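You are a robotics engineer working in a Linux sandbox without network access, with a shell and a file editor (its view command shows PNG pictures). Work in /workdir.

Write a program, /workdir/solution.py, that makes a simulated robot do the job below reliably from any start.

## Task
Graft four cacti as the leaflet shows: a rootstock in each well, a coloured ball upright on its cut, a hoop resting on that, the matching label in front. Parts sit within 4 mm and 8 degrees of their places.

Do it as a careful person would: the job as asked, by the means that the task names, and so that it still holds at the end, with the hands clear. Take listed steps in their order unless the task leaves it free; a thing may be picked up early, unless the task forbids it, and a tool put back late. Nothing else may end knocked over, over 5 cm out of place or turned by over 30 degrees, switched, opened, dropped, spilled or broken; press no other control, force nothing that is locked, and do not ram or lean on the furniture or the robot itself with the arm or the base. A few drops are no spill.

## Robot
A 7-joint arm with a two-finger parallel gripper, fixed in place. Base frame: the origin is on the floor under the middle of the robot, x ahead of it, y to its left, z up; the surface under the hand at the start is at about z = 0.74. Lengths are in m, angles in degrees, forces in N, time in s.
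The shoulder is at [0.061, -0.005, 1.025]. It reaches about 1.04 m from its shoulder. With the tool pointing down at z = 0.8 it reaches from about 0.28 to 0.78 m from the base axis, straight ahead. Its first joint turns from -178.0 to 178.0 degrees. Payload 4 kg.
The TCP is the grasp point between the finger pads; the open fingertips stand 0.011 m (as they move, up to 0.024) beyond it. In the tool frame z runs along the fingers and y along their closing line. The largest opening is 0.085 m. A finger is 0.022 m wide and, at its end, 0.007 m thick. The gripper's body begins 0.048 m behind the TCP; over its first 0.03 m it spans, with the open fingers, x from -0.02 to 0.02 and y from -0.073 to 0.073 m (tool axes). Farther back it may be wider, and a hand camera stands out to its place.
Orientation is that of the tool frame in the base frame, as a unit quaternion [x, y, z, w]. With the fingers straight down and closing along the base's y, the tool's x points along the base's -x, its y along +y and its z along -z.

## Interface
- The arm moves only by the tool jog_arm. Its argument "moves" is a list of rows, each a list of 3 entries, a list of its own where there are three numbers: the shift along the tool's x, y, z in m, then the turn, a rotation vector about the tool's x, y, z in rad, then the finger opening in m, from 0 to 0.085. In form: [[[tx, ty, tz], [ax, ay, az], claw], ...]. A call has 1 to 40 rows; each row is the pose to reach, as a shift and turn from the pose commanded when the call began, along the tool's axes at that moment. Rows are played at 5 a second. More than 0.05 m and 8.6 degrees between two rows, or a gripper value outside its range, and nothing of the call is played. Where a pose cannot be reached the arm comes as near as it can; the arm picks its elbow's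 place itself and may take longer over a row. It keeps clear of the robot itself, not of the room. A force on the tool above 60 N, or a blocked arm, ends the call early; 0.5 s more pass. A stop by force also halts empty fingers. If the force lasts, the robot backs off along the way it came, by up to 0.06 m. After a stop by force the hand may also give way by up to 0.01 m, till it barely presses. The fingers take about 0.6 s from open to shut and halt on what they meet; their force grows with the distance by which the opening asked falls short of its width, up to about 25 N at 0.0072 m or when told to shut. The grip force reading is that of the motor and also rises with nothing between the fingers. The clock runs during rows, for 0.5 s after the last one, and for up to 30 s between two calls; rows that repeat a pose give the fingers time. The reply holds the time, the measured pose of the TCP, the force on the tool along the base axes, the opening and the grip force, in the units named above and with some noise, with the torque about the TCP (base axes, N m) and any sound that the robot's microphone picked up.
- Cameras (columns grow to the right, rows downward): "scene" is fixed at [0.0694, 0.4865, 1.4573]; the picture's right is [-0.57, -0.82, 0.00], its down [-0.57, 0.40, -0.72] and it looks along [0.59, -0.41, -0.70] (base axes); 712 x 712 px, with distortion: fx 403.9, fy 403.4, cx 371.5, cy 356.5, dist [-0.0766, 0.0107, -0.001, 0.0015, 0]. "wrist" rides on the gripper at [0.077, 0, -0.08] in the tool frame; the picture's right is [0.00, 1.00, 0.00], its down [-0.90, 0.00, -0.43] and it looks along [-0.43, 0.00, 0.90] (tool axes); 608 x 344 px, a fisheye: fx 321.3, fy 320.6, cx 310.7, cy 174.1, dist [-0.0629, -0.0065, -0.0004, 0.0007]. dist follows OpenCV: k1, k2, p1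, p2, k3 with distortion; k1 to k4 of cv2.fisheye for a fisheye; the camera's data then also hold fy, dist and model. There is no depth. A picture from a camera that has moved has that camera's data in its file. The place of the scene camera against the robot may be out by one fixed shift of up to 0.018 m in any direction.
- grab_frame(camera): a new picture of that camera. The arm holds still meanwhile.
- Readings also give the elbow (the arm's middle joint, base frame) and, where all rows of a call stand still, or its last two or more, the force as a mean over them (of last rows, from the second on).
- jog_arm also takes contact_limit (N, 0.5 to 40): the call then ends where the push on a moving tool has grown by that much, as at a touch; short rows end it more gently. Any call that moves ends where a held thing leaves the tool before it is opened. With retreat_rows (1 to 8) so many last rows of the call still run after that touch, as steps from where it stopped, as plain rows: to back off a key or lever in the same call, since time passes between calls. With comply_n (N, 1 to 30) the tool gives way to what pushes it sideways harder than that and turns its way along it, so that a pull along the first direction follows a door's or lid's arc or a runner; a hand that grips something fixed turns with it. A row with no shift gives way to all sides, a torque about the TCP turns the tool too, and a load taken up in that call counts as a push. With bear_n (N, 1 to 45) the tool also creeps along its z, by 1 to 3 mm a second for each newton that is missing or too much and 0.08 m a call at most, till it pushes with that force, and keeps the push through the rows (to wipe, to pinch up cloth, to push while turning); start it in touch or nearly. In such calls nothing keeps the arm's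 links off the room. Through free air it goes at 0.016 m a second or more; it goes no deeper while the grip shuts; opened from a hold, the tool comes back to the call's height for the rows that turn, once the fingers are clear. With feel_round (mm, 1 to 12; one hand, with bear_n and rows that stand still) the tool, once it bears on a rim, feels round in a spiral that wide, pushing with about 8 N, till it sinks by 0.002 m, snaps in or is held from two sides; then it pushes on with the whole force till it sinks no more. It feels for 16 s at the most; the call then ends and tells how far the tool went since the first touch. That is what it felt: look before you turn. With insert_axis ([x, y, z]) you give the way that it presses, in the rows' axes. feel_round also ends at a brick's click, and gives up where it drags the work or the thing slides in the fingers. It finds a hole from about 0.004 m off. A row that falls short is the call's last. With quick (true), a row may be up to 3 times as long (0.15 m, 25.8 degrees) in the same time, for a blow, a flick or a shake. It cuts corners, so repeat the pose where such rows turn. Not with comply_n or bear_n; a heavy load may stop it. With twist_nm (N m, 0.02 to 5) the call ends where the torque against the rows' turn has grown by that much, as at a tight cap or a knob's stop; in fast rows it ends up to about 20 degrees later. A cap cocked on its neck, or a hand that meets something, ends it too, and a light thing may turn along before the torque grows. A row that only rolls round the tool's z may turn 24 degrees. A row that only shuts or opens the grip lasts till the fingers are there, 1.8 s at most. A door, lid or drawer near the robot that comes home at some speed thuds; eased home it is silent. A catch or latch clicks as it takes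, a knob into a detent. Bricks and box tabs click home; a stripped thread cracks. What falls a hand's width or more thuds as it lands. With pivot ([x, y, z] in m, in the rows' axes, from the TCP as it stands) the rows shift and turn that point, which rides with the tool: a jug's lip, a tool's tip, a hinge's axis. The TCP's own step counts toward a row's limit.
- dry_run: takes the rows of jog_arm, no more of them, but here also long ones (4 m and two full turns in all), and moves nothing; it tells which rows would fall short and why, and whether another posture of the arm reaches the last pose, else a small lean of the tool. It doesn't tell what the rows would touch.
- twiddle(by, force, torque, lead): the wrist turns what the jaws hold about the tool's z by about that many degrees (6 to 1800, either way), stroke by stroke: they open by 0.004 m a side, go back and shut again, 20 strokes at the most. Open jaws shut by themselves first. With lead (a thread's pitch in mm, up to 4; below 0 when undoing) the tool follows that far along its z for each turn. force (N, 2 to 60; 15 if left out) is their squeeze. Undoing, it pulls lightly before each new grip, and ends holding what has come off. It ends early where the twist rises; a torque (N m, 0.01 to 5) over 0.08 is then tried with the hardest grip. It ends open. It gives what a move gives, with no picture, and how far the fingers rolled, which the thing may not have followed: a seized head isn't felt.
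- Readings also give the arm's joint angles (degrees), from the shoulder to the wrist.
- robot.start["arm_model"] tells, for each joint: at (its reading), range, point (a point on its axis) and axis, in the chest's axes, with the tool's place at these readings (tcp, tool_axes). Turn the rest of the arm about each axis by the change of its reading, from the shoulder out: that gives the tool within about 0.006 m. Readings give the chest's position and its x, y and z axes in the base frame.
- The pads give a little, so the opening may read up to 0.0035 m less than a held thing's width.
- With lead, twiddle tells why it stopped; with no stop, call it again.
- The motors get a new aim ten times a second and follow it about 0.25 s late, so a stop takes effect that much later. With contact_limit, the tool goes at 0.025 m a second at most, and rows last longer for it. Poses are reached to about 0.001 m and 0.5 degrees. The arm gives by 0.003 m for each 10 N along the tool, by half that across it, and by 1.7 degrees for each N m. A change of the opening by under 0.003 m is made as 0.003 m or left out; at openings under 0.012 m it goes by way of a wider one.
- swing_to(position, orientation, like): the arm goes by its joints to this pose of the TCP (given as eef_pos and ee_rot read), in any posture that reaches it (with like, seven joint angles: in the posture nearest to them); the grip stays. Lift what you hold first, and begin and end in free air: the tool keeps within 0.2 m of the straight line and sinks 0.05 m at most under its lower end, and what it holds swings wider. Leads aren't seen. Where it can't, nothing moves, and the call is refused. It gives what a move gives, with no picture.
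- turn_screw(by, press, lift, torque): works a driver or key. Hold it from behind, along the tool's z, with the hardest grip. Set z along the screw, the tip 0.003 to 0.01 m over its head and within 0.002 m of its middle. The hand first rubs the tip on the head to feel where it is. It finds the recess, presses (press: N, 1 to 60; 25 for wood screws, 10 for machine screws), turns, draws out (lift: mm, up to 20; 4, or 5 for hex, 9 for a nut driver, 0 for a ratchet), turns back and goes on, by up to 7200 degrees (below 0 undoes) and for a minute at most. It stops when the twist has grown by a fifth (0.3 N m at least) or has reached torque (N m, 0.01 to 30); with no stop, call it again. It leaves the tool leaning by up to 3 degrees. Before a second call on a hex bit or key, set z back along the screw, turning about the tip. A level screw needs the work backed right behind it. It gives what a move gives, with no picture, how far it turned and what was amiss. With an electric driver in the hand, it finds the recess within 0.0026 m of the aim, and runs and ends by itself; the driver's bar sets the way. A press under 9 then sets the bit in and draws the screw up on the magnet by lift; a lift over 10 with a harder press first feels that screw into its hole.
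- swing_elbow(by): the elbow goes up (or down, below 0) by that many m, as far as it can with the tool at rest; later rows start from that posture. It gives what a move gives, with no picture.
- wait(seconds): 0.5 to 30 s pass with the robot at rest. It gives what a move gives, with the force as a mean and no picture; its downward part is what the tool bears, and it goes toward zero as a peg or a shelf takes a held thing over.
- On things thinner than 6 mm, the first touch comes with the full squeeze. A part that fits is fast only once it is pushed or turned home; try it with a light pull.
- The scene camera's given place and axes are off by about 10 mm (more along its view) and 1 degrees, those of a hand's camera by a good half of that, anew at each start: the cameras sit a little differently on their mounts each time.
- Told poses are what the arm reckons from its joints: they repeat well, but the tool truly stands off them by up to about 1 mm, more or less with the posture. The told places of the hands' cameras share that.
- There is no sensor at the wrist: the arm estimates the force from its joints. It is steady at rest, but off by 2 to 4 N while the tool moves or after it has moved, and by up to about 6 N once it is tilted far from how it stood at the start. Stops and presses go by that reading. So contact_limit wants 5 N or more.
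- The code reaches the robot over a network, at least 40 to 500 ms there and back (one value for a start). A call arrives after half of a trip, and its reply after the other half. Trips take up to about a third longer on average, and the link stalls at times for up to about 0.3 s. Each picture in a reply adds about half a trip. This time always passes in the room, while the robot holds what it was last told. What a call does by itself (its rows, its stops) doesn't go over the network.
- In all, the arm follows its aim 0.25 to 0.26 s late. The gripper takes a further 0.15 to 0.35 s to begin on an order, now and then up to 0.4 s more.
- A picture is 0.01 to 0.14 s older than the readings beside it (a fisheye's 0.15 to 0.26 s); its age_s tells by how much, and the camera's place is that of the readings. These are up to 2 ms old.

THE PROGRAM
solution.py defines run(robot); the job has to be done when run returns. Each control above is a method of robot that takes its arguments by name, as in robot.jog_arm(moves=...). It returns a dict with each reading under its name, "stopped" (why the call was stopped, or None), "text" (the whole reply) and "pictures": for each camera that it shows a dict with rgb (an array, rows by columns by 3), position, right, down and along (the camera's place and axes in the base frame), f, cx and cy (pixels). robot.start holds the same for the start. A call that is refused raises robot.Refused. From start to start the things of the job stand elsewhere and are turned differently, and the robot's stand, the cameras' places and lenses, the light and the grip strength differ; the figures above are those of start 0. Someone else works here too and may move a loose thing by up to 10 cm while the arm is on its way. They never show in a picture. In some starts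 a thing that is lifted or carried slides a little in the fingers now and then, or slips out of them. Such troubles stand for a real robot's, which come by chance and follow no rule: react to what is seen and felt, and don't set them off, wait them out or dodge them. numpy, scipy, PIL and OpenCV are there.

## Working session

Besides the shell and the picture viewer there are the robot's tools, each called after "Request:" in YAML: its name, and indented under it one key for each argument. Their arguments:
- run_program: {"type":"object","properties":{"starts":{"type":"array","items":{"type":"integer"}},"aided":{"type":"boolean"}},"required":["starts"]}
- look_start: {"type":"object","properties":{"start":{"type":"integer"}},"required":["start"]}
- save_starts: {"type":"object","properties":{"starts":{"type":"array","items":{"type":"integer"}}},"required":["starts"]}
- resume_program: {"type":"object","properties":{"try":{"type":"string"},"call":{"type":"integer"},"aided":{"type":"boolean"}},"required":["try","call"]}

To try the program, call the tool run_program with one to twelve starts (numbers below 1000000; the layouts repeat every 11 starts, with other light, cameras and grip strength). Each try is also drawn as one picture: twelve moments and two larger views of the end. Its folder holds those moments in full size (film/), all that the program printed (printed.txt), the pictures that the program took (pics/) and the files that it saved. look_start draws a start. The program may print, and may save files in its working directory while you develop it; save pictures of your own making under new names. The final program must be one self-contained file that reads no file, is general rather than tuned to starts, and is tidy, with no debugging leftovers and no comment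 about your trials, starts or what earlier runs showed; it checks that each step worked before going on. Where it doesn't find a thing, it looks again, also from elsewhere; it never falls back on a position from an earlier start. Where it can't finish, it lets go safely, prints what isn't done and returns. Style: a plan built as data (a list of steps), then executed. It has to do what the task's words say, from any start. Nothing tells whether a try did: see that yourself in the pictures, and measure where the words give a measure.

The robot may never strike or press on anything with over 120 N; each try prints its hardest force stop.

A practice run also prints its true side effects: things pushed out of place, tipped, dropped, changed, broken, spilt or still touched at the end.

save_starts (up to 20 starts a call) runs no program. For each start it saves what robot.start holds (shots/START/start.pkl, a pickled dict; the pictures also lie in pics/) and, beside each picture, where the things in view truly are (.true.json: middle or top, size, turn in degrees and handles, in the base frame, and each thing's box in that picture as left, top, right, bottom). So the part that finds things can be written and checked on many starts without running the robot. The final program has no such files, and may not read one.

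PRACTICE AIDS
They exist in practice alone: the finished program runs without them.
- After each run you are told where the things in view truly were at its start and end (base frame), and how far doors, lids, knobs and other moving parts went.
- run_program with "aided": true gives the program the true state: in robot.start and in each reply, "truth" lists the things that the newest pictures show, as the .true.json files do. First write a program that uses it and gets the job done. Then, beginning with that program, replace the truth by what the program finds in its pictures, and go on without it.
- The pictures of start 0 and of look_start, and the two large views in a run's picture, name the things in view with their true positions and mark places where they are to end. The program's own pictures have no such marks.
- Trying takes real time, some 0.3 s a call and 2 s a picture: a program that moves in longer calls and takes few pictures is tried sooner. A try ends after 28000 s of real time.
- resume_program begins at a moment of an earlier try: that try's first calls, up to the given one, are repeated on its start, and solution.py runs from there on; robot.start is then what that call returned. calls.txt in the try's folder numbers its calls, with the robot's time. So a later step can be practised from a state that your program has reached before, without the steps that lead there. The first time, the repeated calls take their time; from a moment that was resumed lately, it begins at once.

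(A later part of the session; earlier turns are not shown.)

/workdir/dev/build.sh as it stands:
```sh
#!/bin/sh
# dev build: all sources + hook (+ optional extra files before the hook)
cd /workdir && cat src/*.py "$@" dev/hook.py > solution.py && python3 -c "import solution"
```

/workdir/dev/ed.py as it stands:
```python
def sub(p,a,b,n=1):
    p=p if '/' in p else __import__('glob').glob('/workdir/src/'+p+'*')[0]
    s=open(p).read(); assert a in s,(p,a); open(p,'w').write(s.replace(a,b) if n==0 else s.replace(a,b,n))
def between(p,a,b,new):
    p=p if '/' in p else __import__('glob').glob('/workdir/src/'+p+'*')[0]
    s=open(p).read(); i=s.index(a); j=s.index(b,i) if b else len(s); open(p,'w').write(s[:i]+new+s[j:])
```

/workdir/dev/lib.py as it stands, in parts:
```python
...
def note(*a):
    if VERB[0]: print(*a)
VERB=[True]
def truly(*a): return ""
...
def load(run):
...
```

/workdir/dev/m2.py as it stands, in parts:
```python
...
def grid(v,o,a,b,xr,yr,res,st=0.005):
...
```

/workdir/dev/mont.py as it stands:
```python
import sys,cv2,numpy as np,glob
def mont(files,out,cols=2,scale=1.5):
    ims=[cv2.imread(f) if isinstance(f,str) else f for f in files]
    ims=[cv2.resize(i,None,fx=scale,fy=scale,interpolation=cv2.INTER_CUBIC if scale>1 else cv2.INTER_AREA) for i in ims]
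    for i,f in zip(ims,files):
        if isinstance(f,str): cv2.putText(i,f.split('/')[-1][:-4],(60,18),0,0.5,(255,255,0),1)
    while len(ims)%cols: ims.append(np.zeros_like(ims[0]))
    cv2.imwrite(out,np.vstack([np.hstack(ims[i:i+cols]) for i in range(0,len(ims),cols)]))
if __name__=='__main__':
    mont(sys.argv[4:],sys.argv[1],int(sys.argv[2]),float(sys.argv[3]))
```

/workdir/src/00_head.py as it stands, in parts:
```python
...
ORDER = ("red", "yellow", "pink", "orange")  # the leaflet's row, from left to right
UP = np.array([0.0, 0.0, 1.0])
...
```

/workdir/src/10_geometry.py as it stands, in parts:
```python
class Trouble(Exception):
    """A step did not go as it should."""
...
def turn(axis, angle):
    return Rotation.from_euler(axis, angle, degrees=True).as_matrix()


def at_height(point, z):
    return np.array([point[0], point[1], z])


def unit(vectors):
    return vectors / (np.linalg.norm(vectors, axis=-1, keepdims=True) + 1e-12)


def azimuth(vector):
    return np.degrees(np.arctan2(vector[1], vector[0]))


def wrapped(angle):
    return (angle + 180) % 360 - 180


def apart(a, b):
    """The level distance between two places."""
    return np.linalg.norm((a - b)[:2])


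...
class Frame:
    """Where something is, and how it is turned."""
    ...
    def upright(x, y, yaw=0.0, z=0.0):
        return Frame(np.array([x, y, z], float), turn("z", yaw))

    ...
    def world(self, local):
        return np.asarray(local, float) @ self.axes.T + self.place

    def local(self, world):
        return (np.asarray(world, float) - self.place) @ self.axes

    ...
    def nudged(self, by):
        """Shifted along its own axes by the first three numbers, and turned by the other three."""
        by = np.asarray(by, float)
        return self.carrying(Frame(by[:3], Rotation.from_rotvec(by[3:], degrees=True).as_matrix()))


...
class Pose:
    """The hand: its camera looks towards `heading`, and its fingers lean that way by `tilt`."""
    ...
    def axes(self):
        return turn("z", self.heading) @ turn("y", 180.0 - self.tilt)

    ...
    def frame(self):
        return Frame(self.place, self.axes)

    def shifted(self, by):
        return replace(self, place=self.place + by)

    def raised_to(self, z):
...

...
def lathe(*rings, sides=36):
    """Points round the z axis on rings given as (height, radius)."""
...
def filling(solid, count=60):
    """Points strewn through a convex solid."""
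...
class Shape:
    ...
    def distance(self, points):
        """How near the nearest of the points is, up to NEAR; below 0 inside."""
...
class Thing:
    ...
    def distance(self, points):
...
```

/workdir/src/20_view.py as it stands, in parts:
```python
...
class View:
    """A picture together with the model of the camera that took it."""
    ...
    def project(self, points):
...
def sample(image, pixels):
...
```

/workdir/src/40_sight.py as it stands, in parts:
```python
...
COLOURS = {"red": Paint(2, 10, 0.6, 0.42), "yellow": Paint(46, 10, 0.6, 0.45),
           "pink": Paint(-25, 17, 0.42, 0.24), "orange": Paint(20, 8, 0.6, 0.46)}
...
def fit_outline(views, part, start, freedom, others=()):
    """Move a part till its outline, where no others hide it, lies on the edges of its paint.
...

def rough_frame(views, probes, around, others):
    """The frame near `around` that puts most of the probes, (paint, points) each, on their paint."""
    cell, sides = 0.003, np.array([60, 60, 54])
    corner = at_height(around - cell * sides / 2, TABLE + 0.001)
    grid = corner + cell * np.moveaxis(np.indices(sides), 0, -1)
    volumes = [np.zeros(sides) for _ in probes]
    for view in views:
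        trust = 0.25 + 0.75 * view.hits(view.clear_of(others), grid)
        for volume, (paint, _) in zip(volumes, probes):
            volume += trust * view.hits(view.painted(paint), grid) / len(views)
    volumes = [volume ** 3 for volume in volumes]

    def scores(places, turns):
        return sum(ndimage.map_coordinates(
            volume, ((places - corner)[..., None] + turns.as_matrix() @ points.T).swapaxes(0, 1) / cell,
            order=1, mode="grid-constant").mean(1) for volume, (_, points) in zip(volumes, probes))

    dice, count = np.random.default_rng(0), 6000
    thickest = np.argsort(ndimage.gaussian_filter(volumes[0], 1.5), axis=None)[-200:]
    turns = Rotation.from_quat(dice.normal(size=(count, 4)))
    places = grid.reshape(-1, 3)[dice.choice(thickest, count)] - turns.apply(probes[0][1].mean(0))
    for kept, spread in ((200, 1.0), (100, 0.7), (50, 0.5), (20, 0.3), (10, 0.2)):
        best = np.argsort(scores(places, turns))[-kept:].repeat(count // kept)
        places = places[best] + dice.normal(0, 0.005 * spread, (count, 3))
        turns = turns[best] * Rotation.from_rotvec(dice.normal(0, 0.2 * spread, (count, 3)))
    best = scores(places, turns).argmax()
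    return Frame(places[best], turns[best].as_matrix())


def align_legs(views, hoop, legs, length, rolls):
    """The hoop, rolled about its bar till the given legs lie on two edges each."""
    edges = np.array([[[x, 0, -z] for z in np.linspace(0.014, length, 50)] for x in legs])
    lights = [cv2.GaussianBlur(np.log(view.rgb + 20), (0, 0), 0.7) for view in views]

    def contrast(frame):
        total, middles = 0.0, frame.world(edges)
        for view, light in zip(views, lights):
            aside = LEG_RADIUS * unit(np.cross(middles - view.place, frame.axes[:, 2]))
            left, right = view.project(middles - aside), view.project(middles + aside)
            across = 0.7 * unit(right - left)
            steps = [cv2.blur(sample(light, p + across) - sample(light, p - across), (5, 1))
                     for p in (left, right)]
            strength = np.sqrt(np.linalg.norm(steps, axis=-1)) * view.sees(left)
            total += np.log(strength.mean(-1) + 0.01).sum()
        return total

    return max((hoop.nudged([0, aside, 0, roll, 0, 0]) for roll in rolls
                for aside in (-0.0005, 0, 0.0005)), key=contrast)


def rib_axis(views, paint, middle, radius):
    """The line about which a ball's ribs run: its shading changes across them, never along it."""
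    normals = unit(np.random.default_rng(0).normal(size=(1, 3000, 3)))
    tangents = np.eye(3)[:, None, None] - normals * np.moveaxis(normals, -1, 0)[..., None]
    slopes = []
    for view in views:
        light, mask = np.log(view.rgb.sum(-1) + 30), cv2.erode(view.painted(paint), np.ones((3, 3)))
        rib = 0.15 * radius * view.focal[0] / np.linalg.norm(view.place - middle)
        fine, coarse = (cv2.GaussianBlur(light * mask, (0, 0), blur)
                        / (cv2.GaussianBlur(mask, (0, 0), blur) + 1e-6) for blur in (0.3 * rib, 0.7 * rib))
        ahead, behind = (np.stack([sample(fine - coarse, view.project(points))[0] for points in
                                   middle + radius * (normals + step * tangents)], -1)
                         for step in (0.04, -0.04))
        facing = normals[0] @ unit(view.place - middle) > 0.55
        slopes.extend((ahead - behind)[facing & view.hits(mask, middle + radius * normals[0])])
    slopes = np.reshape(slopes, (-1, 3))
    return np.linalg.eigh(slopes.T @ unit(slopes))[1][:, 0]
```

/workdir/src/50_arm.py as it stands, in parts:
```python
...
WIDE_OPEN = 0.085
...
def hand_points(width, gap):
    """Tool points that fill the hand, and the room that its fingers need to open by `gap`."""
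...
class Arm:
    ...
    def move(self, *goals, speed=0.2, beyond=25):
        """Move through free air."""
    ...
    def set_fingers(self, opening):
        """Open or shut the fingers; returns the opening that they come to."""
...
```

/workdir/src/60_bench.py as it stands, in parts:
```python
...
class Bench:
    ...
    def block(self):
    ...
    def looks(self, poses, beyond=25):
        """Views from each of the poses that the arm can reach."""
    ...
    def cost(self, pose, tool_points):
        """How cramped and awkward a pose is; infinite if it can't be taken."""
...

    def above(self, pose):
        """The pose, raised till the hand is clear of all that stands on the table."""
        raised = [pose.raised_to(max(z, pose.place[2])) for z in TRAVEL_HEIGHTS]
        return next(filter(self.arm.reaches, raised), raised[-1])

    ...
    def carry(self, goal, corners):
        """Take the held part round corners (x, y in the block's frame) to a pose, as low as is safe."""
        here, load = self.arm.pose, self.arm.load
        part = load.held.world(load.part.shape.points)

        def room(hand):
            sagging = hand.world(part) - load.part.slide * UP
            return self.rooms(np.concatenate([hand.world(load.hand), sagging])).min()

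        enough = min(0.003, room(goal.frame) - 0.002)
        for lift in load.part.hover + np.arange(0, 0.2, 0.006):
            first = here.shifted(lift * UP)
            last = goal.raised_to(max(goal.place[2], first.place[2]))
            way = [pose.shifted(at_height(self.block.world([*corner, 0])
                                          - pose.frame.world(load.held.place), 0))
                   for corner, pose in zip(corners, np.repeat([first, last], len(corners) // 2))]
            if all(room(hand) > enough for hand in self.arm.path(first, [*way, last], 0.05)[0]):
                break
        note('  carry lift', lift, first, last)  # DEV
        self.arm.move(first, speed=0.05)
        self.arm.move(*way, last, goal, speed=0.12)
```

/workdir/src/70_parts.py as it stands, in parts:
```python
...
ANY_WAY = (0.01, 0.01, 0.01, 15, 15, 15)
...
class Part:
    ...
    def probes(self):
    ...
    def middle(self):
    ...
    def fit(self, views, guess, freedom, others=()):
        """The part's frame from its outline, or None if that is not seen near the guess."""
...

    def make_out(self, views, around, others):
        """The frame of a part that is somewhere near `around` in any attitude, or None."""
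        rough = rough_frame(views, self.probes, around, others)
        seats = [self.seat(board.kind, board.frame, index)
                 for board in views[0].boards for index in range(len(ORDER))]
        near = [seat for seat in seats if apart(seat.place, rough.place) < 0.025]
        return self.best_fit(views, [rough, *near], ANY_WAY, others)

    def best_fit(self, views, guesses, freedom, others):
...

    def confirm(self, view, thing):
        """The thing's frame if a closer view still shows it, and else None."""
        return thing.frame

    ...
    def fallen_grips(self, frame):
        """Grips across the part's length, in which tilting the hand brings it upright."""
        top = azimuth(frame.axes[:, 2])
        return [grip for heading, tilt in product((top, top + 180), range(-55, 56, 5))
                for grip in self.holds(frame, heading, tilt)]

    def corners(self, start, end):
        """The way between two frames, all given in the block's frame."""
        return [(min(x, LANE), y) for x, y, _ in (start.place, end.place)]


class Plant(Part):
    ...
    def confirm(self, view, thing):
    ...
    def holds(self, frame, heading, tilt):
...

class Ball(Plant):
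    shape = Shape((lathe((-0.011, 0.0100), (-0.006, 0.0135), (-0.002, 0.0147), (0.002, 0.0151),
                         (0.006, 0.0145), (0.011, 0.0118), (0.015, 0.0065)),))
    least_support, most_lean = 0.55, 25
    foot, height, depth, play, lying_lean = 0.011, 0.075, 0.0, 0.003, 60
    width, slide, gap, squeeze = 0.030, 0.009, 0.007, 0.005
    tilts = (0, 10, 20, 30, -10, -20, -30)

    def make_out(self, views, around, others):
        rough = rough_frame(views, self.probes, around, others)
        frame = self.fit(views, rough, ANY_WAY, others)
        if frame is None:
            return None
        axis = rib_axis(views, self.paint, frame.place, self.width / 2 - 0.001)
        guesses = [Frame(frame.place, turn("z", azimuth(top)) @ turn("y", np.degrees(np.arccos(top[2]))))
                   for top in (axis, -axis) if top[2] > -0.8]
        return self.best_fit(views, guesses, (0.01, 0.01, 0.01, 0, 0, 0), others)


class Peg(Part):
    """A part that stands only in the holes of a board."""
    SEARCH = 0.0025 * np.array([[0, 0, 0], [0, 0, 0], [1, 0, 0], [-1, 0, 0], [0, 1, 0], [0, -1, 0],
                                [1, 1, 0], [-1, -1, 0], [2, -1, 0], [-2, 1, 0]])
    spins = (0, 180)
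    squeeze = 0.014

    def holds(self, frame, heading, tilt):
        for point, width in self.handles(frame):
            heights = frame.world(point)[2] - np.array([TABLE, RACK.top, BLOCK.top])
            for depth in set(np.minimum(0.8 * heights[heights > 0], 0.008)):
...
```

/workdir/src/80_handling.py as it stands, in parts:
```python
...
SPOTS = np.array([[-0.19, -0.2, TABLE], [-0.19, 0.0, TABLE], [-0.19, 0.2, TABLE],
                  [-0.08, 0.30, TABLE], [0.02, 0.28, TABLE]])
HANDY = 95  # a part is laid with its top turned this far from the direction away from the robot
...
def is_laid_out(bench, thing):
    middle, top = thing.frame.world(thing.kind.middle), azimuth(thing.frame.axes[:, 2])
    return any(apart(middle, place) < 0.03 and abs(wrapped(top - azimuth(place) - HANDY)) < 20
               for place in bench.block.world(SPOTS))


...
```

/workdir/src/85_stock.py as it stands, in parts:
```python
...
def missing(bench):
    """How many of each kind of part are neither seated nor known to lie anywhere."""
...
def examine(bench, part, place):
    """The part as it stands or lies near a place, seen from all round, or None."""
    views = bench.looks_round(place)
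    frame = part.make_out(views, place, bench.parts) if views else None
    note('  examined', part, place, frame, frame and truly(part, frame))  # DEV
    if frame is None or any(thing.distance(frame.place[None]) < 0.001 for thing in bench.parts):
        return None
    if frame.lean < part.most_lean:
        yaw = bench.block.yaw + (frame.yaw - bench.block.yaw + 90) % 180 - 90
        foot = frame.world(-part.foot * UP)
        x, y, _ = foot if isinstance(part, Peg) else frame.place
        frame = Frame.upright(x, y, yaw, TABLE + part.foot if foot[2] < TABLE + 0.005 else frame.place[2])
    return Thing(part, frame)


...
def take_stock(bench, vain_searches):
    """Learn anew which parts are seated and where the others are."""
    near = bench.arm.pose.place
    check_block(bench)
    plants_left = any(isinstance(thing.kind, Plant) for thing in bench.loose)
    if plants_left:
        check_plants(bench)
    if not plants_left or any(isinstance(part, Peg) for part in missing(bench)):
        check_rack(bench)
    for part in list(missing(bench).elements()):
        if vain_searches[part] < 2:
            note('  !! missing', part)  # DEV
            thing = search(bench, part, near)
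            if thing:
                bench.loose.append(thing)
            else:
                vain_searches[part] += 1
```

```bash
cd /workdir && export OMP_NUM_THREADS=1 && python3 - <<'E'
exec(open('dev/ed.py').read())
s=open('src/40_sight.py').read(); open('dev/rib_axis.txt','w').write(s[s.index('def rib_axis'):])
between('40','def rib_axis',None,'''def align_spines(views, middle, spines):
    """The frame at a ball's middle that puts its spines on pale dots, and leaves no spine without."""
    maps = []
    for view in views:
        blur = max(0.0006 * view.focal[0] / np.linalg.norm(view.place - middle), 0.7)
        pale = cv2.GaussianBlur(np.log(view.rgb.min(-1) + 30), (0, 0), blur)
        xx, yy, xy = (cv2.Sobel(pale, -1, *order) for order in ((2, 0), (0, 2), (1, 1)))
        dots = cv2.dilate(-xx - yy - np.hypot(xx - yy, 2 * xy), np.ones((3, 3)))
        usual = np.percentile(sample(dots, view.project(middle + filling(spines, 2000)[None])), 93)
        maps.append(np.clip(dots / max(usual, 0.01), 0, 1) - 0.5)

    def scores(places, turns):
        offsets = spines @ turns.as_matrix().swapaxes(1, 2)
        return sum(np.sum(sample(dots, view.project(places[:, None] + offsets))
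                          * np.clip(3 * unit(offsets) @ unit(view.place - middle), 0, 1), 1)
                   for view, dots in zip(views, maps))

    return best_frame(scores, middle[None], np.zeros(3), 0.0003)
''')
between('40','    dice, count = np.random.default_rng(0), 6000','\n\ndef align_legs','''    thickest = np.argsort(ndimage.gaussian_filter(volumes[0], 1.5), axis=None)[-200:]
    return best_frame(scores, grid.reshape(-1, 3)[thickest], probes[0][1].mean(0), 0.005)
''')
sub('40','def rough_frame(','''def best_frame(scores, anchors, point, play):
    """The frame that scores best of those that have their `point` about at one of the anchors."""
    dice, count = np.random.default_rng(0), 6000
    turns = Rotation.from_quat(dice.normal(size=(count, 4)))
    places = dice.choice(anchors, count) - turns.apply(point)
    for kept, spread in ((200, 1.0), (100, 0.7), (50, 0.5), (20, 0.3), (10, 0.2)):
        best = np.argsort(scores(places, turns))[-kept:].repeat(count // kept)
        places = places[best] + dice.normal(0, play * spread, (count, 3))
        turns = turns[best] * Rotation.from_rotvec(dice.normal(0, 0.2 * spread, (count, 3)))
    best = scores(places, turns).argmax()
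    return Frame(places[best], turns[best].as_matrix())


def rough_frame(''')
E
cat > dev/tmp2.py <<'E'
exec(open('/workdir/dev/lib.py').read()); VERB[0]=False
import collections, multiprocessing as mp
R=pickle.load(open('/tmp/balls.pkl','rb'))
SPINES = lathe((-0.005, 0.0154), (0.0002, 0.0163), (0.0053, 0.0152), (0.0102, 0.0122), sides=8)
def job(g): return align_spines([View(r['pic'],r['m'],r['bal']) for r in g],np.mean([r['c'] for r in g],0),SPINES).lean
for name,lo,hi,k in(('near',0,.2,1),('far',.24,.33,4)):
    for col in ORDER:
        G=collections.defaultdict(list)
        for r in R:
            if r['colour']==col and lo<r['d']<hi: G[r['run'],r['yaw'],r['tilt'],r['i'] if k==1 else 0].append(r)
        K=[kk for kk,g in G.items() if len(g)>=k]; K=[kk for kk in K if kk[2]>90]+[kk for kk in K if kk[2]<90][-24:]
        with mp.Pool(2) as pool: a=pool.map(job,[G[kk][:5] for kk in K])
        e=np.array([abs(x-kk[2]) for x,kk in zip(a,K)]); print(name,col,len(e),'med %.1f'%np.median(e),[(kk[0][9:],kk[2],round(x)) for x,kk in zip(a,K) if abs(x-kk[2])>12])
E
time python3 dev/tmp2.py
```

```text
near red 24 med 5.1 []
near yellow 24 med 3.6 [('8', 0, 160), ('9', 0, 143), ('7', 0, 153), ('9', 0, 159), ('110', 0, 171)]
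near pink 26 med 3.3 [('110', 180, 158), ('110', 180, 150), ('3', 0, 176), ('7', 0, 157)]
near orange 24 med 4.5 [('110', 0, 164)]
far red 21 med 4.2 [('2', 0, 162), ('2', 0, 162), ('1', 0, 156), ('112', 0, 153)]
far yellow 20 med 132.2 [('1', 0, 155), ('4', 0, 160), ('1', 0, 153), ('11', 0, 160), ('12', 0, 160), ('7', 0, 91), ('8', 0, 156), ('9', 0, 172), ('9', 0, 160), ('110', 0, 113), ('112', 0, 159), ('112', 0, 152)]
far pink 12 med 2.8 [('110', 180, 16), ('2', 0, 140)]
far orange 24 med 6.2 [('1', 0, 162), ('2', 0, 154), ('4', 0, 155), ('5', 0, 159), ('1', 0, 174), ('11', 0, 158), ('7', 0, 58), ('5', 0, 154), ('7', 0, 156), ('7', 0, 98)]
real	0m34.140s
user	0m48.212s
sys	0m16.345s
```

```bash
cd /workdir && export OMP_NUM_THREADS=1 && python3 - <<'E'
exec(open('dev/ed.py').read())
between('40','def align_spines',None,open('dev/rib_axis.txt').read()+'''

def spininess(views, frame, ring):
    """How clearly pale dots show along a ring of points on a ball."""
    points, found = frame.world(ring), [0.0]
    for view in views:
        scale = view.focal[0] / np.linalg.norm(view.place - frame.place)
        pale = cv2.GaussianBlur(np.log(view.rgb.min(-1) + 30), (0, 0), 0.0006 * scale)
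        xx, yy, xy = (cv2.Sobel(pale, -1, *order) for order in ((2, 0), (0, 2), (1, 1)))
        dots = cv2.dilate(-xx - yy - np.hypot(xx - yy, 2 * xy), np.ones((7, 7)))
        facing = unit(points - frame.place) @ unit(view.place - frame.place) > 0.55
        found.extend(sample(dots, view.project(points[None]))[0, facing])
    return np.percentile(found, 80)
''')
between('40','def best_frame','def rough_frame','')
between('40','    thickest = ','\n\ndef align_legs','''    dice, count = np.random.default_rng(0), 6000
    thickest = np.argsort(ndimage.gaussian_filter(volumes[0], 1.5), axis=None)[-200:]
    turns = Rotation.from_quat(dice.normal(size=(count, 4)))
    places = grid.reshape(-1, 3)[dice.choice(thickest, count)] - turns.apply(probes[0][1].mean(0))
    for kept, spread in ((200, 1.0), (100, 0.7), (50, 0.5), (20, 0.3), (10, 0.2)):
        best = np.argsort(scores(places, turns))[-kept:].repeat(count // kept)
        places = places[best] + dice.normal(0, 0.005 * spread, (count, 3))
        turns = turns[best] * Rotation.from_rotvec(dice.normal(0, 0.2 * spread, (count, 3)))
    best = scores(places, turns).argmax()
    return Frame(places[best], turns[best].as_matrix())
''')
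E
cat > dev/tmp2.py <<'E'
exec(open('/workdir/dev/lib.py').read()); VERB[0]=False
import collections, multiprocessing as mp
R=pickle.load(open('/tmp/balls.pkl','rb'))
def job(r):
    V=[View(r['pic'],r['m'],r['bal'])]; a=rib_axis(V,COLOURS[r['colour']],r['c'],.014); a*=np.sign(a[2])
    f=Frame(r['c'],turn('z',azimuth(a))@turn('y',np.degrees(np.arccos(a[2]))))
    return f.lean,spininess(V,f,lathe((.0102,.0122),sides=90))/spininess(V,f,lathe((.0053,.0152),sides=90))
for col in ORDER:
    G=[r for r in R if r['colour']==col and r['d']<.19]
    with mp.Pool(2) as pool: a=np.array(pool.map(job,G))
    up=np.array([r['tilt']<90 for r in G]); print(col,up.sum(),'lean',np.percentile(a[up,0],[50,90,100]).round(),'ratio',np.percentile(a[up,1],[0,10,50]).round(2),a[~up].round(2).tolist())
E
time python3 dev/tmp2.py
```

```text
red 39 lean [14. 20. 27.] ratio [0.18 0.38 1.  ] []
yellow 60 lean [10. 18. 19.] ratio [0.23 0.47 0.89] []
pink 26 lean [ 8. 11. 12.] ratio [0.28 0.44 0.88] [[5.17, 0.65], [5.75, 0.52]]
orange 60 lean [11. 17. 25.] ratio [0.21 0.4  0.83] []/workdir/dev/tmp2.py:7: RuntimeWarning: divide by zero encountered in scalar divide
  return f.lean,spininess(V,f,lathe((.0102,.0122),sides=90))/spininess(V,f,lathe((.0053,.0152),sides=90))
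/workdir/dev/tmp2.py:7: RuntimeWarning: divide by zero encountered in scalar divide
  return f.lean,spininess(V,f,lathe((.0102,.0122),sides=90))/spininess(V,f,lathe((.0053,.0152),sides=90))
/workdir/dev/tmp2.py:7: RuntimeWarning: divide by zero encountered in scalar divide
  return f.lean,spininess(V,f,lathe((.0102,.0122),sides=90))/spininess(V,f,lathe((.0053,.0152),sides=90))
/workdir/dev/tmp2.py:7: RuntimeWarning: divide by zero encountered in scalar divide
  return f.lean,spininess(V,f,lathe((.0102,.0122),sides=90))/spininess(V,f,lathe((.0053,.0152),sides=90))

real	0m1.168s
user	0m1.574s
sys	0m0.189s
```

```bash
cd /workdir && export OMP_NUM_THREADS=1 && python3 - <<'E'
exec(open('dev/ed.py').read())
between('40','def rib_axis',None,'''def align_spines(views, middle, spines):
    """The frame at a ball's middle that puts the most of its spines on pale dots."""
    maps = []
    for view in views:
        blur = max(0.0006 * view.focal[0] / np.linalg.norm(view.place - middle), 0.7)
        pale = cv2.GaussianBlur(np.log(view.rgb.min(-1) + 30), (0, 0), blur)
        xx, yy, xy = (cv2.Sobel(pale, -1, *order) for order in ((2, 0), (0, 2), (1, 1)))
        dots = cv2.dilate(-xx - yy - np.hypot(xx - yy, 2 * xy), np.ones((3, 3)))
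        usual = np.percentile(sample(dots, view.project(middle + filling(spines, 2000)[None])), 93)
        maps.append(np.clip(dots / max(usual, 0.01), 0, 1) - 0.5)

    def scores(places, turns):
        offsets = spines @ turns.as_matrix().swapaxes(1, 2)
        return sum(np.sum(sample(dots, view.project(places[:, None] + offsets))
                          * np.clip(3 * unit(offsets) @ unit(view.place - middle), 0, 1), 1)
                   for view, dots in zip(views, maps))

    return best_frame(scores, middle[None], np.zeros(3), 0.0003)
''')
between('40','    dice, count = np.random.default_rng(0), 6000','\n\ndef align_legs','''    thickest = np.argsort(ndimage.gaussian_filter(volumes[0], 1.5), axis=None)[-200:]
    return best_frame(scores, grid.reshape(-1, 3)[thickest], probes[0][1].mean(0), 0.005)
''')
sub('40','def rough_frame(','''def best_frame(scores, anchors, point, play):
    """The frame that scores best of those that have their `point` about at one of the anchors."""
    dice, count = np.random.default_rng(0), 6000
    turns = Rotation.from_quat(dice.normal(size=(count, 4)))
    places = dice.choice(anchors, count) - turns.apply(point)
    for kept, spread in ((200, 1.0), (100, 0.7), (50, 0.5), (20, 0.3), (10, 0.2)):
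        best = np.argsort(scores(places, turns))[-kept:].repeat(count // kept)
        places = places[best] + dice.normal(0, play * spread, (count, 3))
        turns = turns[best] * Rotation.from_rotvec(dice.normal(0, 0.2 * spread, (count, 3)))
    best = scores(places, turns).argmax()
    return Frame(places[best], turns[best].as_matrix())


def rough_frame(''')
sub('60','    def above(self, pose):','''    def looks_close(self, target):
        """Views of a place from four sides, from as near as there is room."""
        poses = []
        for heading in azimuth(target) + np.array([30, 120, 210, 300]):
            rising = [Pose(target + z * UP, heading) for z in (0.04, 0.06, 0.09, 0.13)]
            poses += [pose for pose in rising if self.cost(pose.shifted(-0.008 * UP),
                                                           hand_points(WIDE_OPEN, 0.008)) < np.inf][:1]
        return list(self.looks(poses, beyond=0))

    def above(self, pose):''')
between('70','    def make_out(self, views, around, others):\n        rough = rough_frame(views, self.probes, around, others)\n        frame = self.fit(views, rough','\n\nclass Peg','''    def scrutinise(self, bench, frame):
        """Only its spines tell which way up a ball is: the top has one more ring of them."""
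        middle = frame.world(self.middle)
        return align_spines(bench.looks_close(middle), middle, self.SPINES).nudged([*-self.middle, 0, 0, 0])
''')
sub('70','class Ball(Plant):\n','class Ball(Plant):\n    SPINES = lathe((-0.005, 0.0154), (0.0002, 0.0163), (0.0053, 0.0152), (0.0102, 0.0122), sides=8)\n')
between('70','        return self.best_fit(views, [rough, *near]','    def confirm(self, view, thing):\n        """The thing','''        fits = [fit_outline(views, self, guess, ANY_WAY, others) for guess in (rough, *near)]
        note('   fits', fits)  # DEV
        return self.fit(views, max(fits, key=lambda fit: fit[1])[0], ANY_WAY, others)

    def scrutinise(self, bench, frame):
        """The frame of a part that has been made out, after a closer look if that is needed."""
        return frame

''')
between('85',"    note('  examined'","    if frame.lean < part.most_lean",'''    if frame is None or any(thing.distance(frame.place[None]) < 0.001 for thing in bench.parts):
        note('  examined', part, place, None, frame)  # DEV
        return None
    frame = part.scrutinise(bench, frame)
    note('  examined', part, place, frame, frame and truly(part, frame))  # DEV
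''')
sub('85','list(missing(bench).elements())','sorted(missing(bench).elements(), key=lambda part: -part.foot)')
sub('70','0.011, 0.075, 0.0, 0.003, 60','0.011, 0.075, 0.0, 0.003, 88')
between('70','        top = azimuth(frame.axes[:, 2])\n        return [grip for heading','\n    def corners','''        headings = azimuth(frame.axes[:, 2]) + np.arange(0, 360, 180 if frame.lean < 165 else 30)
        return [grip for heading, tilt in product(headings, range(-55, 56, 5))
                for grip in self.holds(frame, heading, tilt)]
''')
sub('80','''    return any(apart(middle, place) < 0.03 and abs(wrapped(top - azimuth(place) - HANDY)) < 20
               for place in bench.block.world(SPOTS))''','''    return thing.frame.lean < 110 and any(
        apart(middle, place) < 0.03 and abs(wrapped(top - azimuth(place) - HANDY)) < 20
        for place in bench.block.world(SPOTS))''')
between('60','            way = [pose.shifted(at_height','            if all(room','''            way = [pose.raised_to(first.place[2]).shifted(
                       at_height(self.block.world([*corner, 0]) - pose.frame.world(load.held.place), 0))
                   for corner, pose in zip(corners, np.repeat([first, last], len(corners) // 2))]
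            way += [pose.raised_to(last.place[2]) for pose in way[-1:]]
''')
E
cat > dev/tip.py <<'E'
# ---- development: tumble the balls, stop before the hoops
_next = next_step
def next_step(bench, tries):
    step = _next(bench, tries)
    return step if step and step.stage < 3 else None
_deliver, _tipped = deliver, set()
def deliver(bench, berth):
    arm, part = bench.arm, bench.arm.load.part
    if not isinstance(part, Ball) or part in _tipped: return _deliver(bench, berth)
    _tipped.add(part); dice = np.random.default_rng(int(abs(bench.mount[0]) * 1e9) + len(_tipped))
    arm.move(arm.pose.raised_to(0.92))
    arm.move(bench.pose(-0.15, dice.uniform(-.15, .1), 0.92, 90, 0))
    arm.move(replace(arm.pose, tilt=dice.uniform(60, 88)).raised_to(dice.uniform(.83, .87)))
    note('  !! DROP'); arm.load = None; arm.set_fingers(0.04); arm.move(replace(arm.pose, tilt=0).raised_to(0.92))
    raise Trouble('tumbled')
E
dev/build.sh dev/tip.py; python3 - <<'E'
exec(open('/workdir/dev/lib.py').read())
L=pickle.load(open('/workdir/dev/layouts.pkl','rb'))
for key in('root','ball'):
    print(key,sorted(tuple((Frame.upright(*p[:2],y).local(t['centre'])[:2]*100).round().astype(int).tolist()) for p,y,T in L.values() for t in T if key in t['name']))
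E
```

```text
Traceback (most recent call last):
  File "<stdin>", line 4, in <module>
  File "<stdin>", line 4, in <genexpr>
ValueError: too many values to unpack (expected 3)
```

Request:
run_program:
  starts: [119,139,100]
  aided: true

```text
start 119: the program crashed; ended at 1158 s after 457 calls; force stops 0; side effects: none; picture: runs/017_start119/film.png
truly, at the start (base frame, m): potted rootstock middle [0.765, 0.01, 0.785], turned -131.0 degrees; red cactus ball middle [0.626, 0.108, 0.753], turned -100.0 degrees; grafting hoop middle [0.542, -0.381, 0.812], turned -10.0 degrees; red plant label middle [0.445, -0.412, 0.782], turned -100.0 degrees; potted rootstock middle [0.646, 0.195, 0.785], turned -80.0 degrees; yellow cactus ball middle [0.549, 0.118, 0.753], turned 4.0 degrees; grafting hoop middle [0.533, -0.43, 0.812], turned -10.0 degrees; yellow plant label middle [0.427, -0.51, 0.782], turned -100.0 degrees; potted rootstock middle [0.725, 0.107, 0.785], turned 52.0 degrees; pink cactus ball middle [0.695, 0.331, 0.753], turned -103.0 degrees; grafting hoop middle [0.524, -0.479, 0.812], turned -10.0 degrees; pink plant label middle [0.454, -0.363, 0.782], turned -100.0 degrees; potted rootstock middle [0.854, 0.117, 0.785], turned 62.0 degrees; orange cactus ball middle [0.448, 0.108, 0.753], turned -133.0 degrees; grafting hoop middle [0.515, -0.528, 0.812], turned -10.0 degrees; orange plant label middle [0.436, -0.461, 0.782], turned -100.0 degrees
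truly, at the end (base frame, m): potted rootstock middle [0.564, -0.24, 0.795], turned -172.0 degrees; red cactus ball middle [0.607, -0.004, 0.853], turned -160.0 degrees; grafting hoop middle [0.542, -0.381, 0.812], turned -10.0 degrees; red plant label middle [0.445, -0.412, 0.782], turned -100.0 degrees; potted rootstock middle [0.592, -0.082, 0.795], turned -106.0 degrees; yellow cactus ball middle [0.398, -0.088, 0.753], turned -27.0 degrees; grafting hoop middle [0.533, -0.43, 0.812], turned -10.0 degrees; potted rootstock middle [0.578, -0.161, 0.795], turned 27.0 degrees; pink cactus ball middle [0.357, -0.285, 0.755], turned -38.0 degrees; grafting hoop middle [0.524, -0.479, 0.812], turned -10.0 degrees; pink plant label middle [0.454, -0.363, 0.782], turned -100.0 degrees; potted rootstock middle [0.605, -0.003, 0.795], turned 7.0 degrees; orange cactus ball middle [0.448, 0.108, 0.753], turned -133.0 degrees; leaflet middle [0.818, -0.274, 0.873], turned -99.0 degrees
t_go(bench)
    ~~~~~~^^^^^^^
  File "solution.py", line 1441, in let_go
    release(arm, max(arm.opening, arm.reading["opening"] + 0.012 * (arm.reading["grasp_force"] > 3)))
    ~~~~~~~^^^^^^^^^^^^^^^^^^^^^^^^^^^^^^^^^^^^^^^^^^^^^^^^^^^^^^^^^^^^^^^^^^^^^^^^^^^^^^^^^^^^^^^^^^
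  File "solution.py", line 1393, in release
    arm.set_fingers(opening)
    ~~~~~~~~~~~~~~~^^^^^^^^^
  File "solution.py", line 775, in set_fingers
    self.play([self.pose] * 4, 0.05)
    ~~~~~~~~~^^^^^^^^^^^^^^^^^^^^^^^
  File "solution.py", line 737, in play
    self.reading = self.robot.jog_arm(moves=rows, **options)
                   ~~~~~~~~~~~~~~~~~~^^^^^^^^^^^^^^^^^^^^^^^
  File "solution.py", line 1707, in call
    r = getattr(s.r, name)(**kw); s.n += 1; s.dump(name, kw, r)
           ~~~~~~~~~~~~^^
Refused: row 1 steps farther than a row can; nothing moved

During handling of the above exception, another exception occurred:

Traceback (most recent call last):
  File "solution.py", line 1725, in run
    try: _run(_Spy(robot))
         ~~~~^^^^^^^^^^^^^
  File "solution.py", line 1668, in run
    let_go(bench)
    ~~~~~~^^^^^^^
  File "solution.py", line 1441, in let_go
    release(arm, max(arm.opening, arm.reading["opening"] + 0.012 * (arm.reading["grasp_force"] > 3)))
    ~~~~~~~^^^^^^^^^^^^^^^^^^^^^^^^^^^^^^^^^^^^^^^^^^^^^^^^^^^^^^^^^^^^^^^^^^^^^^^^^^^^^^^^^^^^^^^^^^
  File "solution.py", line 1393, in release
    arm.set_fingers(opening)
    ~~~~~~~~~~~~~~~^^^^^^^^^
  File "solution.py", line 775, in set_fingers
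    self.play([self.pose] * 4, 0.05)
    ~~~~~~~~~^^^^^^^^^^^^^^^^^^^^^^^
  File "solution.py", line 737, in play
    self.reading = self.robot.jog_arm(moves=rows, **options)
                   ~~~~~~~~~~~~~~~~~~^^^^^^^^^^^^^^^^^^^^^^^
  File "solution.py", line 1707, in call
    r = getattr(s.r, name)(**kw); s.n += 1; s.dump(name, kw, r)
Refused: row 1 steps farther than a row can; nothing moved

start 139: the program ran to its end; ended at 1374 s after 617 calls; force stops 0; side effects: none; picture: runs/017_start139/film.png
truly, at the start (base frame, m): potted rootstock middle [0.624, 0.231, 0.785], turned -112.0 degrees; red cactus ball middle [0.514, 0.337, 0.753], turned -78.0 degrees; grafting hoop middle [0.654, -0.265, 0.812], turned 4.0 degrees; red plant label middle [0.568, -0.32, 0.782], turned -86.0 degrees; potted rootstock middle [0.627, 0.379, 0.785], turned -38.0 degrees; yellow cactus ball middle [0.429, 0.139, 0.753], turned -104.0 degrees; grafting hoop middle [0.658, -0.315, 0.812], turned 4.0 degrees; yellow plant label middle [0.575, -0.42, 0.782], turned -86.0 degrees; potted rootstock middle [0.752, 0.274, 0.785], turned -69.0 degrees; pink cactus ball middle [0.467, 0.445, 0.753], turned -123.0 degrees; grafting hoop middle [0.661, -0.365, 0.812], turned 4.0 degrees; pink plant label middle [0.564, -0.27, 0.782], turned -86.0 degrees; potted rootstock middle [0.754, 0.378, 0.785], turned -106.0 degrees; orange cactus ball middle [0.423, 0.24, 0.753], turned -123.0 degrees; grafting hoop middle [0.665, -0.415, 0.812], turned 4.0 degrees; orange plant label middle [0.571, -0.37, 0.782], turned -86.0 degrees
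truly, at the end (base frame, m): potted rootstock middle [0.637, -0.124, 0.795], turned -138.0 degrees; red cactus ball middle [0.62, 0.115, 0.853], turned -130.0 degrees; grafting hoop middle [0.654, -0.265, 0.812], turned 4.0 degrees; red plant label middle [0.568, -0.32, 0.782], turned -86.0 degrees; potted rootstock middle [0.627, 0.036, 0.795], turned -63.0 degrees; yellow cactus ball middle [0.627, 0.035, 0.853], turned -146.0 degrees; grafting hoop middle [0.658, -0.315, 0.812], turned 4.0 degrees; yellow plant label middle [0.575, -0.42, 0.782], turned -86.0 degrees; potted rootstock middle [0.631, -0.044, 0.795], turned -52.0 degrees; pink cactus ball middle [0.632, -0.045, 0.853], turned 154.0 degrees; grafting hoop middle [0.661, -0.365, 0.812], turned 4.0 degrees; pink plant label middle [0.564, -0.27, 0.782], turned -86.0 degrees; potted rootstock middle [0.62, 0.116, 0.795], turned 63.0 degrees; orange cactus ball middle [0.638, -0.125, 0.853], turned -147.0 degrees; grafting hoop middle [0.665, -0.415, 0.812], turned 4.0 degrees; orange plant label middle [0.571, -0.37, 0.782], turned -86.0 degrees
Trouble with the red ball at well 1: tumbled.
Trouble with the yellow ball at well 2: tumbled.
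Trouble with the pink ball at well 3: tumbled.
Trouble with the orange ball at well 4: tumbled.
Not done: the hoop at well 1, the hoop at well 2, the hoop at well 3, the hoop at well 4, the red label at well 1, the yellow label at well 2, the pink label at well 3, the orange label at well 4.

start 100: the program ran to its end; ended at 2679 s after 1019 calls; force stops 0; side effects: none; picture: runs/017_start100/film.png
truly, at the start (base frame, m): potted rootstock middle [0.683, -0.02, 0.785], turned 15.0 degrees; red cactus ball middle [0.474, 0.1, 0.753], turned -82.0 degrees; grafting hoop middle [0.577, -0.455, 0.812], turned -1.0 degrees; red plant label middle [0.486, -0.501, 0.782], turned -91.0 degrees; potted rootstock middle [0.582, 0.05, 0.785], turned -82.0 degrees; yellow cactus ball middle [0.414, -0.012, 0.753], turned -102.0 degrees; grafting hoop middle [0.576, -0.504, 0.812], turned -1.0 degrees; yellow plant label middle [0.484, -0.601, 0.782], turned -91.0 degrees; potted rootstock middle [0.772, 0.04, 0.785], turned -104.0 degrees; pink cactus ball middle [0.56, 0.2, 0.753], turned 105.0 degrees; grafting hoop middle [0.575, -0.554, 0.812], turned -1.0 degrees; pink plant label middle [0.487, -0.451, 0.782], turned -91.0 degrees; potted rootstock middle [0.69, 0.11, 0.785], turned -77.0 degrees; orange cactus ball middle [0.587, 0.127, 0.753], turned -53.0 degrees; grafting hoop middle [0.574, -0.604, 0.812], turned -1.0 degrees; orange plant label middle [0.485, -0.551, 0.782], turned -91.0 degrees
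truly, at the end (base frame, m): potted rootstock middle [0.576, -0.312, 0.795], turned 13.0 degrees; red cactus ball middle [0.474, 0.1, 0.753], turned -82.0 degrees; grafting hoop middle [0.577, -0.455, 0.812], turned -1.0 degrees; red plant label middle [0.486, -0.501, 0.782], turned -91.0 degrees; grafting hoop middle [0.576, -0.504, 0.812], turned -1.0 degrees; yellow plant label middle [0.484, -0.601, 0.782], turned -91.0 degrees; potted rootstock middle [0.835, -0.008, 0.785], turned -106.0 degrees; grafting hoop middle [0.575, -0.554, 0.812], turned -1.0 degrees; pink plant label middle [0.487, -0.451, 0.782], turned -91.0 degrees; potted rootstock middle [0.58, -0.152, 0.795], turned -108.0 degrees; orange cactus ball middle [0.575, -0.313, 0.853], turned -92.0 degrees; grafting hoop middle [0.574, -0.604, 0.812], turned -1.0 degrees; orange plant label middle [0.485, -0.551, 0.782], turned -91.0 degrees
Trouble with the rootstock at well 2: it is no longer there.
Trouble with the rootstock at well 1: it is not found standing.
Trouble with the rootstock at well 1: it is not found standing.
Trouble with the rootstock at well 1: it is not found standing.
Trouble with the rootstock at well 1: it is not found standing.
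Trouble with the rootstock at well 1: it is not found standing.
Trouble with the rootstock at well 1: it is not found standing.
Trouble with the rootstock at well 1: it is not found standing.
Trouble with the rootstock at well 1: it is not found standing.
Trouble with the yellow ball at well 2: a pose is out of reach.
Trouble with looking round: a pose is out of reach.
While letting go: a pose is out of reach.
Trouble with the orange ball at well 4: a pose is out of reach.
While putting a part away: a pose is out of reach.
While letting go: a pose is out of reach.
Trouble with looking round: a pose is out of reach.
While letting go: a pose is out of reach.
Trouble with looking round: a pose is out of reach.
While letting go: a pose is out of reach.
Trouble with looking round: a pose is out of reach.
While letting go: a pose is out of reach.
Trouble with looking round: a pose is out of reach.
While letting go: a pose is out of reach.
Trouble with looking round: a pose is out of reach.
While letting go: a pose is out of reach.
Trouble with looking round: a pose is out of reach.
While letting go: a pose is out of reach.
Trouble with looking round: a pose is out of reach.
While letting go: a pose is out of reach.
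Trouble with the orange ball at well 4: a pose is out of reach.
Trouble with the pink ball at well 3: tumbled.
Not done: the rootstock at well 1, the red ball at well 1, the hoop at well 1, the hoop at well 2, the hoop at well 3, the hoop at well 4, the red label at well 1, the yellow label at well 2, the pink label at well 3, the orange label at well 4.
```

```bash
cd /workdir && python3 dev/sum.py 017 | cut -c1-900; python3 dev/judge.py 017_start139; grep -n "  miss \[" runs/017_start*/out.txt | head -8 | cut -c1-330; grep -n -B9 "TROUBLE row 1" runs/017_start119/out.txt | cut -c1-200; tail -4 runs/017_start119/moves.txt | cut -c1-200; sed -n '/no longer there/,/not found standing/p' runs/017_start100/out.txt | grep -v "pic\|label\|hoop" | cut -c1-180 | head -30
```

```text
017_start100 | r2@67 it is no longer there | r2@104 ex:rootstock none | r2@119 ex:rootstock none | r2@144 ex:rootstock none | r2@158 ex:rootstock none | r2@174 ex:rootstock none | r2@191 ex:rootstock none | r2@277 ex:rootstock none | r2@294 ex:rootstock none | r2@315 ex:rootstock none | r2@331 ex:rootstock none | r2@348 ex:rootstock none | r1@356 it is not found standing | r1@364 it is not found standing | r1@372 it is not found standing | r1@380 it is not found standing | r1@388 it is not found standing | r1@396 it is not found standing | r1@404 it is not found standing | r1@412 it is not found standing | b2@426 a pose is out of reach | b2@468 ex:ball l173/0 e1 | no way yellow ball  | b2@513 ex:ball l161/89 e2 | no way yellow ball  | b2@558 ex:ball l143/52 e1 | b3@558 no way yellow ball  | b3@562 a pose is out of reach | b3@607 ex:ball l133/110 e1 | no way yellow ball  | ...
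017_start119 | b1@113 DROP | tumbled | b1@153 ex:ball l74/70 e1 | b1@198 ex:ball l3/0 e1 | b1@208 a pose is out of reach | a pose is out of reach | a pose is out of reach | a pose is out of reach | a pose is out of reach | a pose is out of reach | [call 232] None stopped in row 6: the arm wa | a pose is out of reach | a pose is out of reach | a pose is out of reach | a pose is out of reach | b2@256 DROP | tumbled | b2@297 ex:ball l168/180 e2 | no way yellow ball  | b2@342 ex:ball l92/89 e1 | b2@388 ex:ball l1/0 e0 | b3@395 DROP | tumbled | b3@439 ex:ball l163/180 e1 | no way pink ball  | b3@453 a pose is out of reach | row 1 steps farther than a row can; nothing  | raise Refused(got["refused"]) | raise Refused(got["refused"]) | 
017_start139 | b1@119 DROP | tumbled | b1@159 ex:ball l3/0 e1 | b2@187 DROP | tumbled | b2@228 ex:ball l71/70 e1 | b2@274 ex:ball l1/0 e1 | b3@302 DROP | tumbled | b3@343 ex:ball l50/52 e1 | b3@389 ex:ball l5/0 e1 | b4@417 DROP | tumbled | b4@457 ex:ball l103/102 e1 | b4@503 ex:ball l178/0 e1 | no way orange ball  | b4@549 ex:ball l90/89 e1 | b4@595 ex:ball l0/0 e1 | 
017_start139 | BAD | root 1.7mm 0° | actus 1.8mm 0° | hoop 382.1mm 2° | plant 450.7mm 0°
runs/017_start100/out.txt:295:  miss [-0.006  0.    -0.001] [0.535 5.868 0.285] P(0.4260 -0.2880 0.8319 h88.8 t81.0) (np.float64(0.7087462913223874), np.float64(130.31260998028492), np.float64(142.33870531011158)) [-70.7, 89.7, -50.4, 37.1, -1.7, 117.5, -54.5]
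runs/017_start100/out.txt:383:  miss [-0.009 -0.002  0.008] [-0.037 -0.    -0.052] P(0.3992 -0.0416 0.9400 h-83.0 t-54.8) (np.float64(0.48080542995947306), np.float64(87.40847334138991), np.float64(-27.877064176131512)) [-1.0, 56.1, 65.3, 102.1, -53.8, 117.4, -175.4]
runs/017_start100/out.txt:385:  miss [-0.001 -0.002  0.037] [-0.237 -0.384 -0.326] P(0.4018 -0.0774 0.9539 h-83.0 t-54.8) (np.float64(0.5080577286199612), np.float64(92.6298834727946), np.float64(-28.832076624050195)) [-1.7, 55.7, 65.5, 101.4, -53.3, 117.7, -175.2]
runs/017_start100/out.txt:468:  miss [ 0.005 -0.002 -0.003] [-2.399 -3.78  -6.263] P(0.4051 0.0164 0.7764 h20.4 t-47.3) (np.float64(0.5674337872945566), np.float64(86.01716173193317), np.float64(6.73387661435433)) [175.3, -59.2, 162.1, 83.6, 19.3, 84.4, -175.4]
runs/017_start100/out.txt:471:  miss [-0.008 -0.001  0.008] [-4.506 -0.34  -4.332] P(0.4050 0.0144 0.7953 h23.1 t-43.5) (np.float64(0.5496687241344033), np.float64(82.71850506326675), np.float64(8.245397043141338)) [175.2, -59.1, 162.0, 83.6, 19.3, 84.5, -175.2]
runs/017_start100/out.txt:472:  miss [ 0.    -0.004  0.001] [-4.207 -0.145 -3.952] P(0.4337 0.0250 0.8162 h23.2 t-43.3) (np.float64(0.5790730666556363), np.float64(89.18270038586543), np.float64(8.973685607780132)) [176.0, -58.4, 160.9, 76.5, 19.1, 92.0, -174.6]
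runs/017_start100/out.txt:473:  miss [-0.084 -0.001  0.089] [-4.207 -0.145 -3.952] P(0.4344 0.0212 0.9400 h23.2 t-43.3) (np.float64(0.5957071891345046), np.float64(103.65136719753161), np.float64(11.51373584346676)) [175.9, -58.4, 160.9, 76.3, 19.1, 92.1, -174.5]
runs/017_start100/out.txt:475:  miss [ 0.001 -0.004  0.001] [-3.943 -0.314 -3.581] P(0.4633 0.0325 0.8498 h23.2 t-43.3) (np.float64(0.6113935282077341), np.float64(97.5098112786281), np.float64(10.077373684617632)) [175.5, -59.2, 156.7, 68.0, 21.2, 100.5, -175.5]
340-  relocate pink ball F(0.4498 -0.0266 0.7557 y-121.0 l163.2) P(0.4435 -0.0222 0.7723 h325.3 t25.0) 0.03 0.049 P(0.3524 -0.2976 0.7667 h236.8 t-50.2) ()
341-  [pic 442]
342-   shows 1.0
343-  width 0.0301 24.7 [1.8, -0.8, -1.5]
344-  carry lift 0.031 P(0.4435 -0.0222 0.8033 h325.3 t25.0) P(0.3524 -0.2976 0.8033 h236.8 t-50.2)
345-  down [-0.318  0.232  0.305]
346-  [pic 453]
347-  miss [0.    0.042 0.001] [   0.091   -0.266 -108.262] P(0.5128 -0.1801 0.9500 h-10.5 t22.0) (np.float64(0.4301604967510265), np.float64(31.883415781251852), np.float64(22.374353668116985)) [25.7
348-  TROUBLE a pose is out of reach
349:  TROUBLE row 1 steps farther than a row can; nothing moved
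451 jog_arm 1140.8 [0.3336, -0.3257, 0.9402] [-59.9, 45.8, 26.5, 83.7, 133.3, -100.9, -25.8] [2.8, 1.1, -0.3] 0.0435 0.0  
452 jog_arm 1146.0 [0.5378, -0.0414, 0.9492] [12.0, 16.2, 19.1, 112.4, 173.5, -30.4, 0.0] [0.5, -0.5, -1.0] 0.0851 0.0  
454 jog_arm 1155.2 [0.5203, -0.138, 0.9498] [31.1, 68.6, 115.0, 112.9, 98.5, -97.9, -175.5] [0.8, -0.3, 0.7] 0.0848 0.1  
455 jog_arm 1156.7 [0.5207, -0.1388, 0.9492] [25.7, 78.4, 124.8, 113.1, 92.6, -112.6, -175.0] [1.1, -0.1, -0.5] 0.0848 0.1  
  TROUBLE it is no longer there
   fit rootstock 2 F(0.5777 -0.2323 0.7939 y-1.2 l0.0) 0.7121 moved [ 0.472 -0.035 -1.149] TRUE-est [-0.7  0.3  1.1] yaw -113.0 tilt 0
   fit rootstock 2 F(0.5762 -0.3124 0.7941 y-1.2 l0.0) 0.685 moved [ 0.713 -0.172 -0.859] TRUE-est [-0.2  0.4  0.9] yaw 13.0 tilt 0
  !! missing rootstock
   fits [(F(0.4147 0.4132 0.7452 y-178.0 l82.5), np.float64(0.0))]
   fit rootstock 5 F(0.4147 0.4132 0.7452 y-178.0 l82.5) 0.0 moved [0. 0. 0.] TRUE-est [ 275.3 -303.2   39.8] yaw -77.0 tilt 0
  examined rootstock [0.458 0.367 0.77 ] None None
   fits [(F(0.3707 0.3656 0.7513 y-157.8 l91.8), np.float64(0.0))]
   fit rootstock 5 F(0.3707 0.3656 0.7513 y-157.8 l91.8) 0.0 moved [0. 0. 0.] TRUE-est [ 319.3 -255.6   33.7] yaw -77.0 tilt 0
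  examined rootstock [0.454 0.315 0.77 ] None None
   fits [(F(0.3244 0.3461 0.7485 y177.9 l90.1), np.float64(0.0))]
   fit rootstock 5 F(0.3244 0.3461 0.7485 y177.9 l90.1) 0.0 moved [0. 0. 0.] TRUE-est [ 365.6 -236.1   36.5] yaw -77.0 tilt 0
  examined rootstock [0.369 0.299 0.77 ] None None
   fits [(F(0.3409 0.3989 0.7519 y163.6 l89.1), np.float64(0.0))]
   fit rootstock 5 F(0.3409 0.3989 0.7519 y163.6 l89.1) 0.0 moved [0. 0. 0.] TRUE-est [ 349.1 -288.9   33.1] yaw -77.0 tilt 0
  examined rootstock [0.413 0.41  0.77 ] None None
   fits [(F(0.2444 0.3757 0.7534 y-27.7 l96.2), np.float64(0.0))]
   fit rootstock 5 F(0.2444 0.3757 0.7534 y-27.7 l96.2) 0.0 moved [0. 0. 0.] TRUE-est [ 445.6 -265.7   31.6] yaw -77.0 tilt 0
  examined rootstock [0.334 0.376 0.77 ] None None
   fits [(F(0.3193 0.3398 0.7519 y171.4 l93.4), np.float64(0.0))]
   fit rootstock 5 F(0.3193 0.3398 0.7519 y171.4 l93.4) 0.0 moved [0. 0. 0.] TRUE-est [ 370.7 -229.8   33.1] yaw -77.0 tilt 0
  examined rootstock [0.293 0.291 0.77 ] None None
== the rootstock at well 2
  relocate rootstock F(0.6890 0.1096 0.7850 y0.0 l0.0) P(0.6890 0.1096 0.7903 h100.0 t0.0) 0.05 0.0059 P(0.5790 -0.1523 0.8003 h428.8 t0.0) (1,)
   fit rootstock 1 F(0.6902 0.1099 0.7850 y0.0 l0.0) 0.8471 moved [1.2   0.318 0.   ] TRUE-est [-0.2  0.1  0. ] yaw -77.0 tilt 0
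   shows 1.0
  width 0.0497 18.5 [-1.8, -0.4, 0.3]
   fit rootstock 1 F(0.6908 0.1094 0.7850 y0.0 l0.0) 0.7586 moved [ 0.577 -0.497  0.   ] TRUE-est [-0.8  0.6  0. ] yaw -77.0 tilt 0
  carry lift 0.058 P(0.6902 0.1099 0.8483 h100.0 t0.0) P(0.5790 -0.1523 0.8483 h428.8 t0.0)
  board [0.149 0.183 0.   ] TRUE-est [ 0.7  0.7 -0. ] yaw -108.0 tilt 0
```

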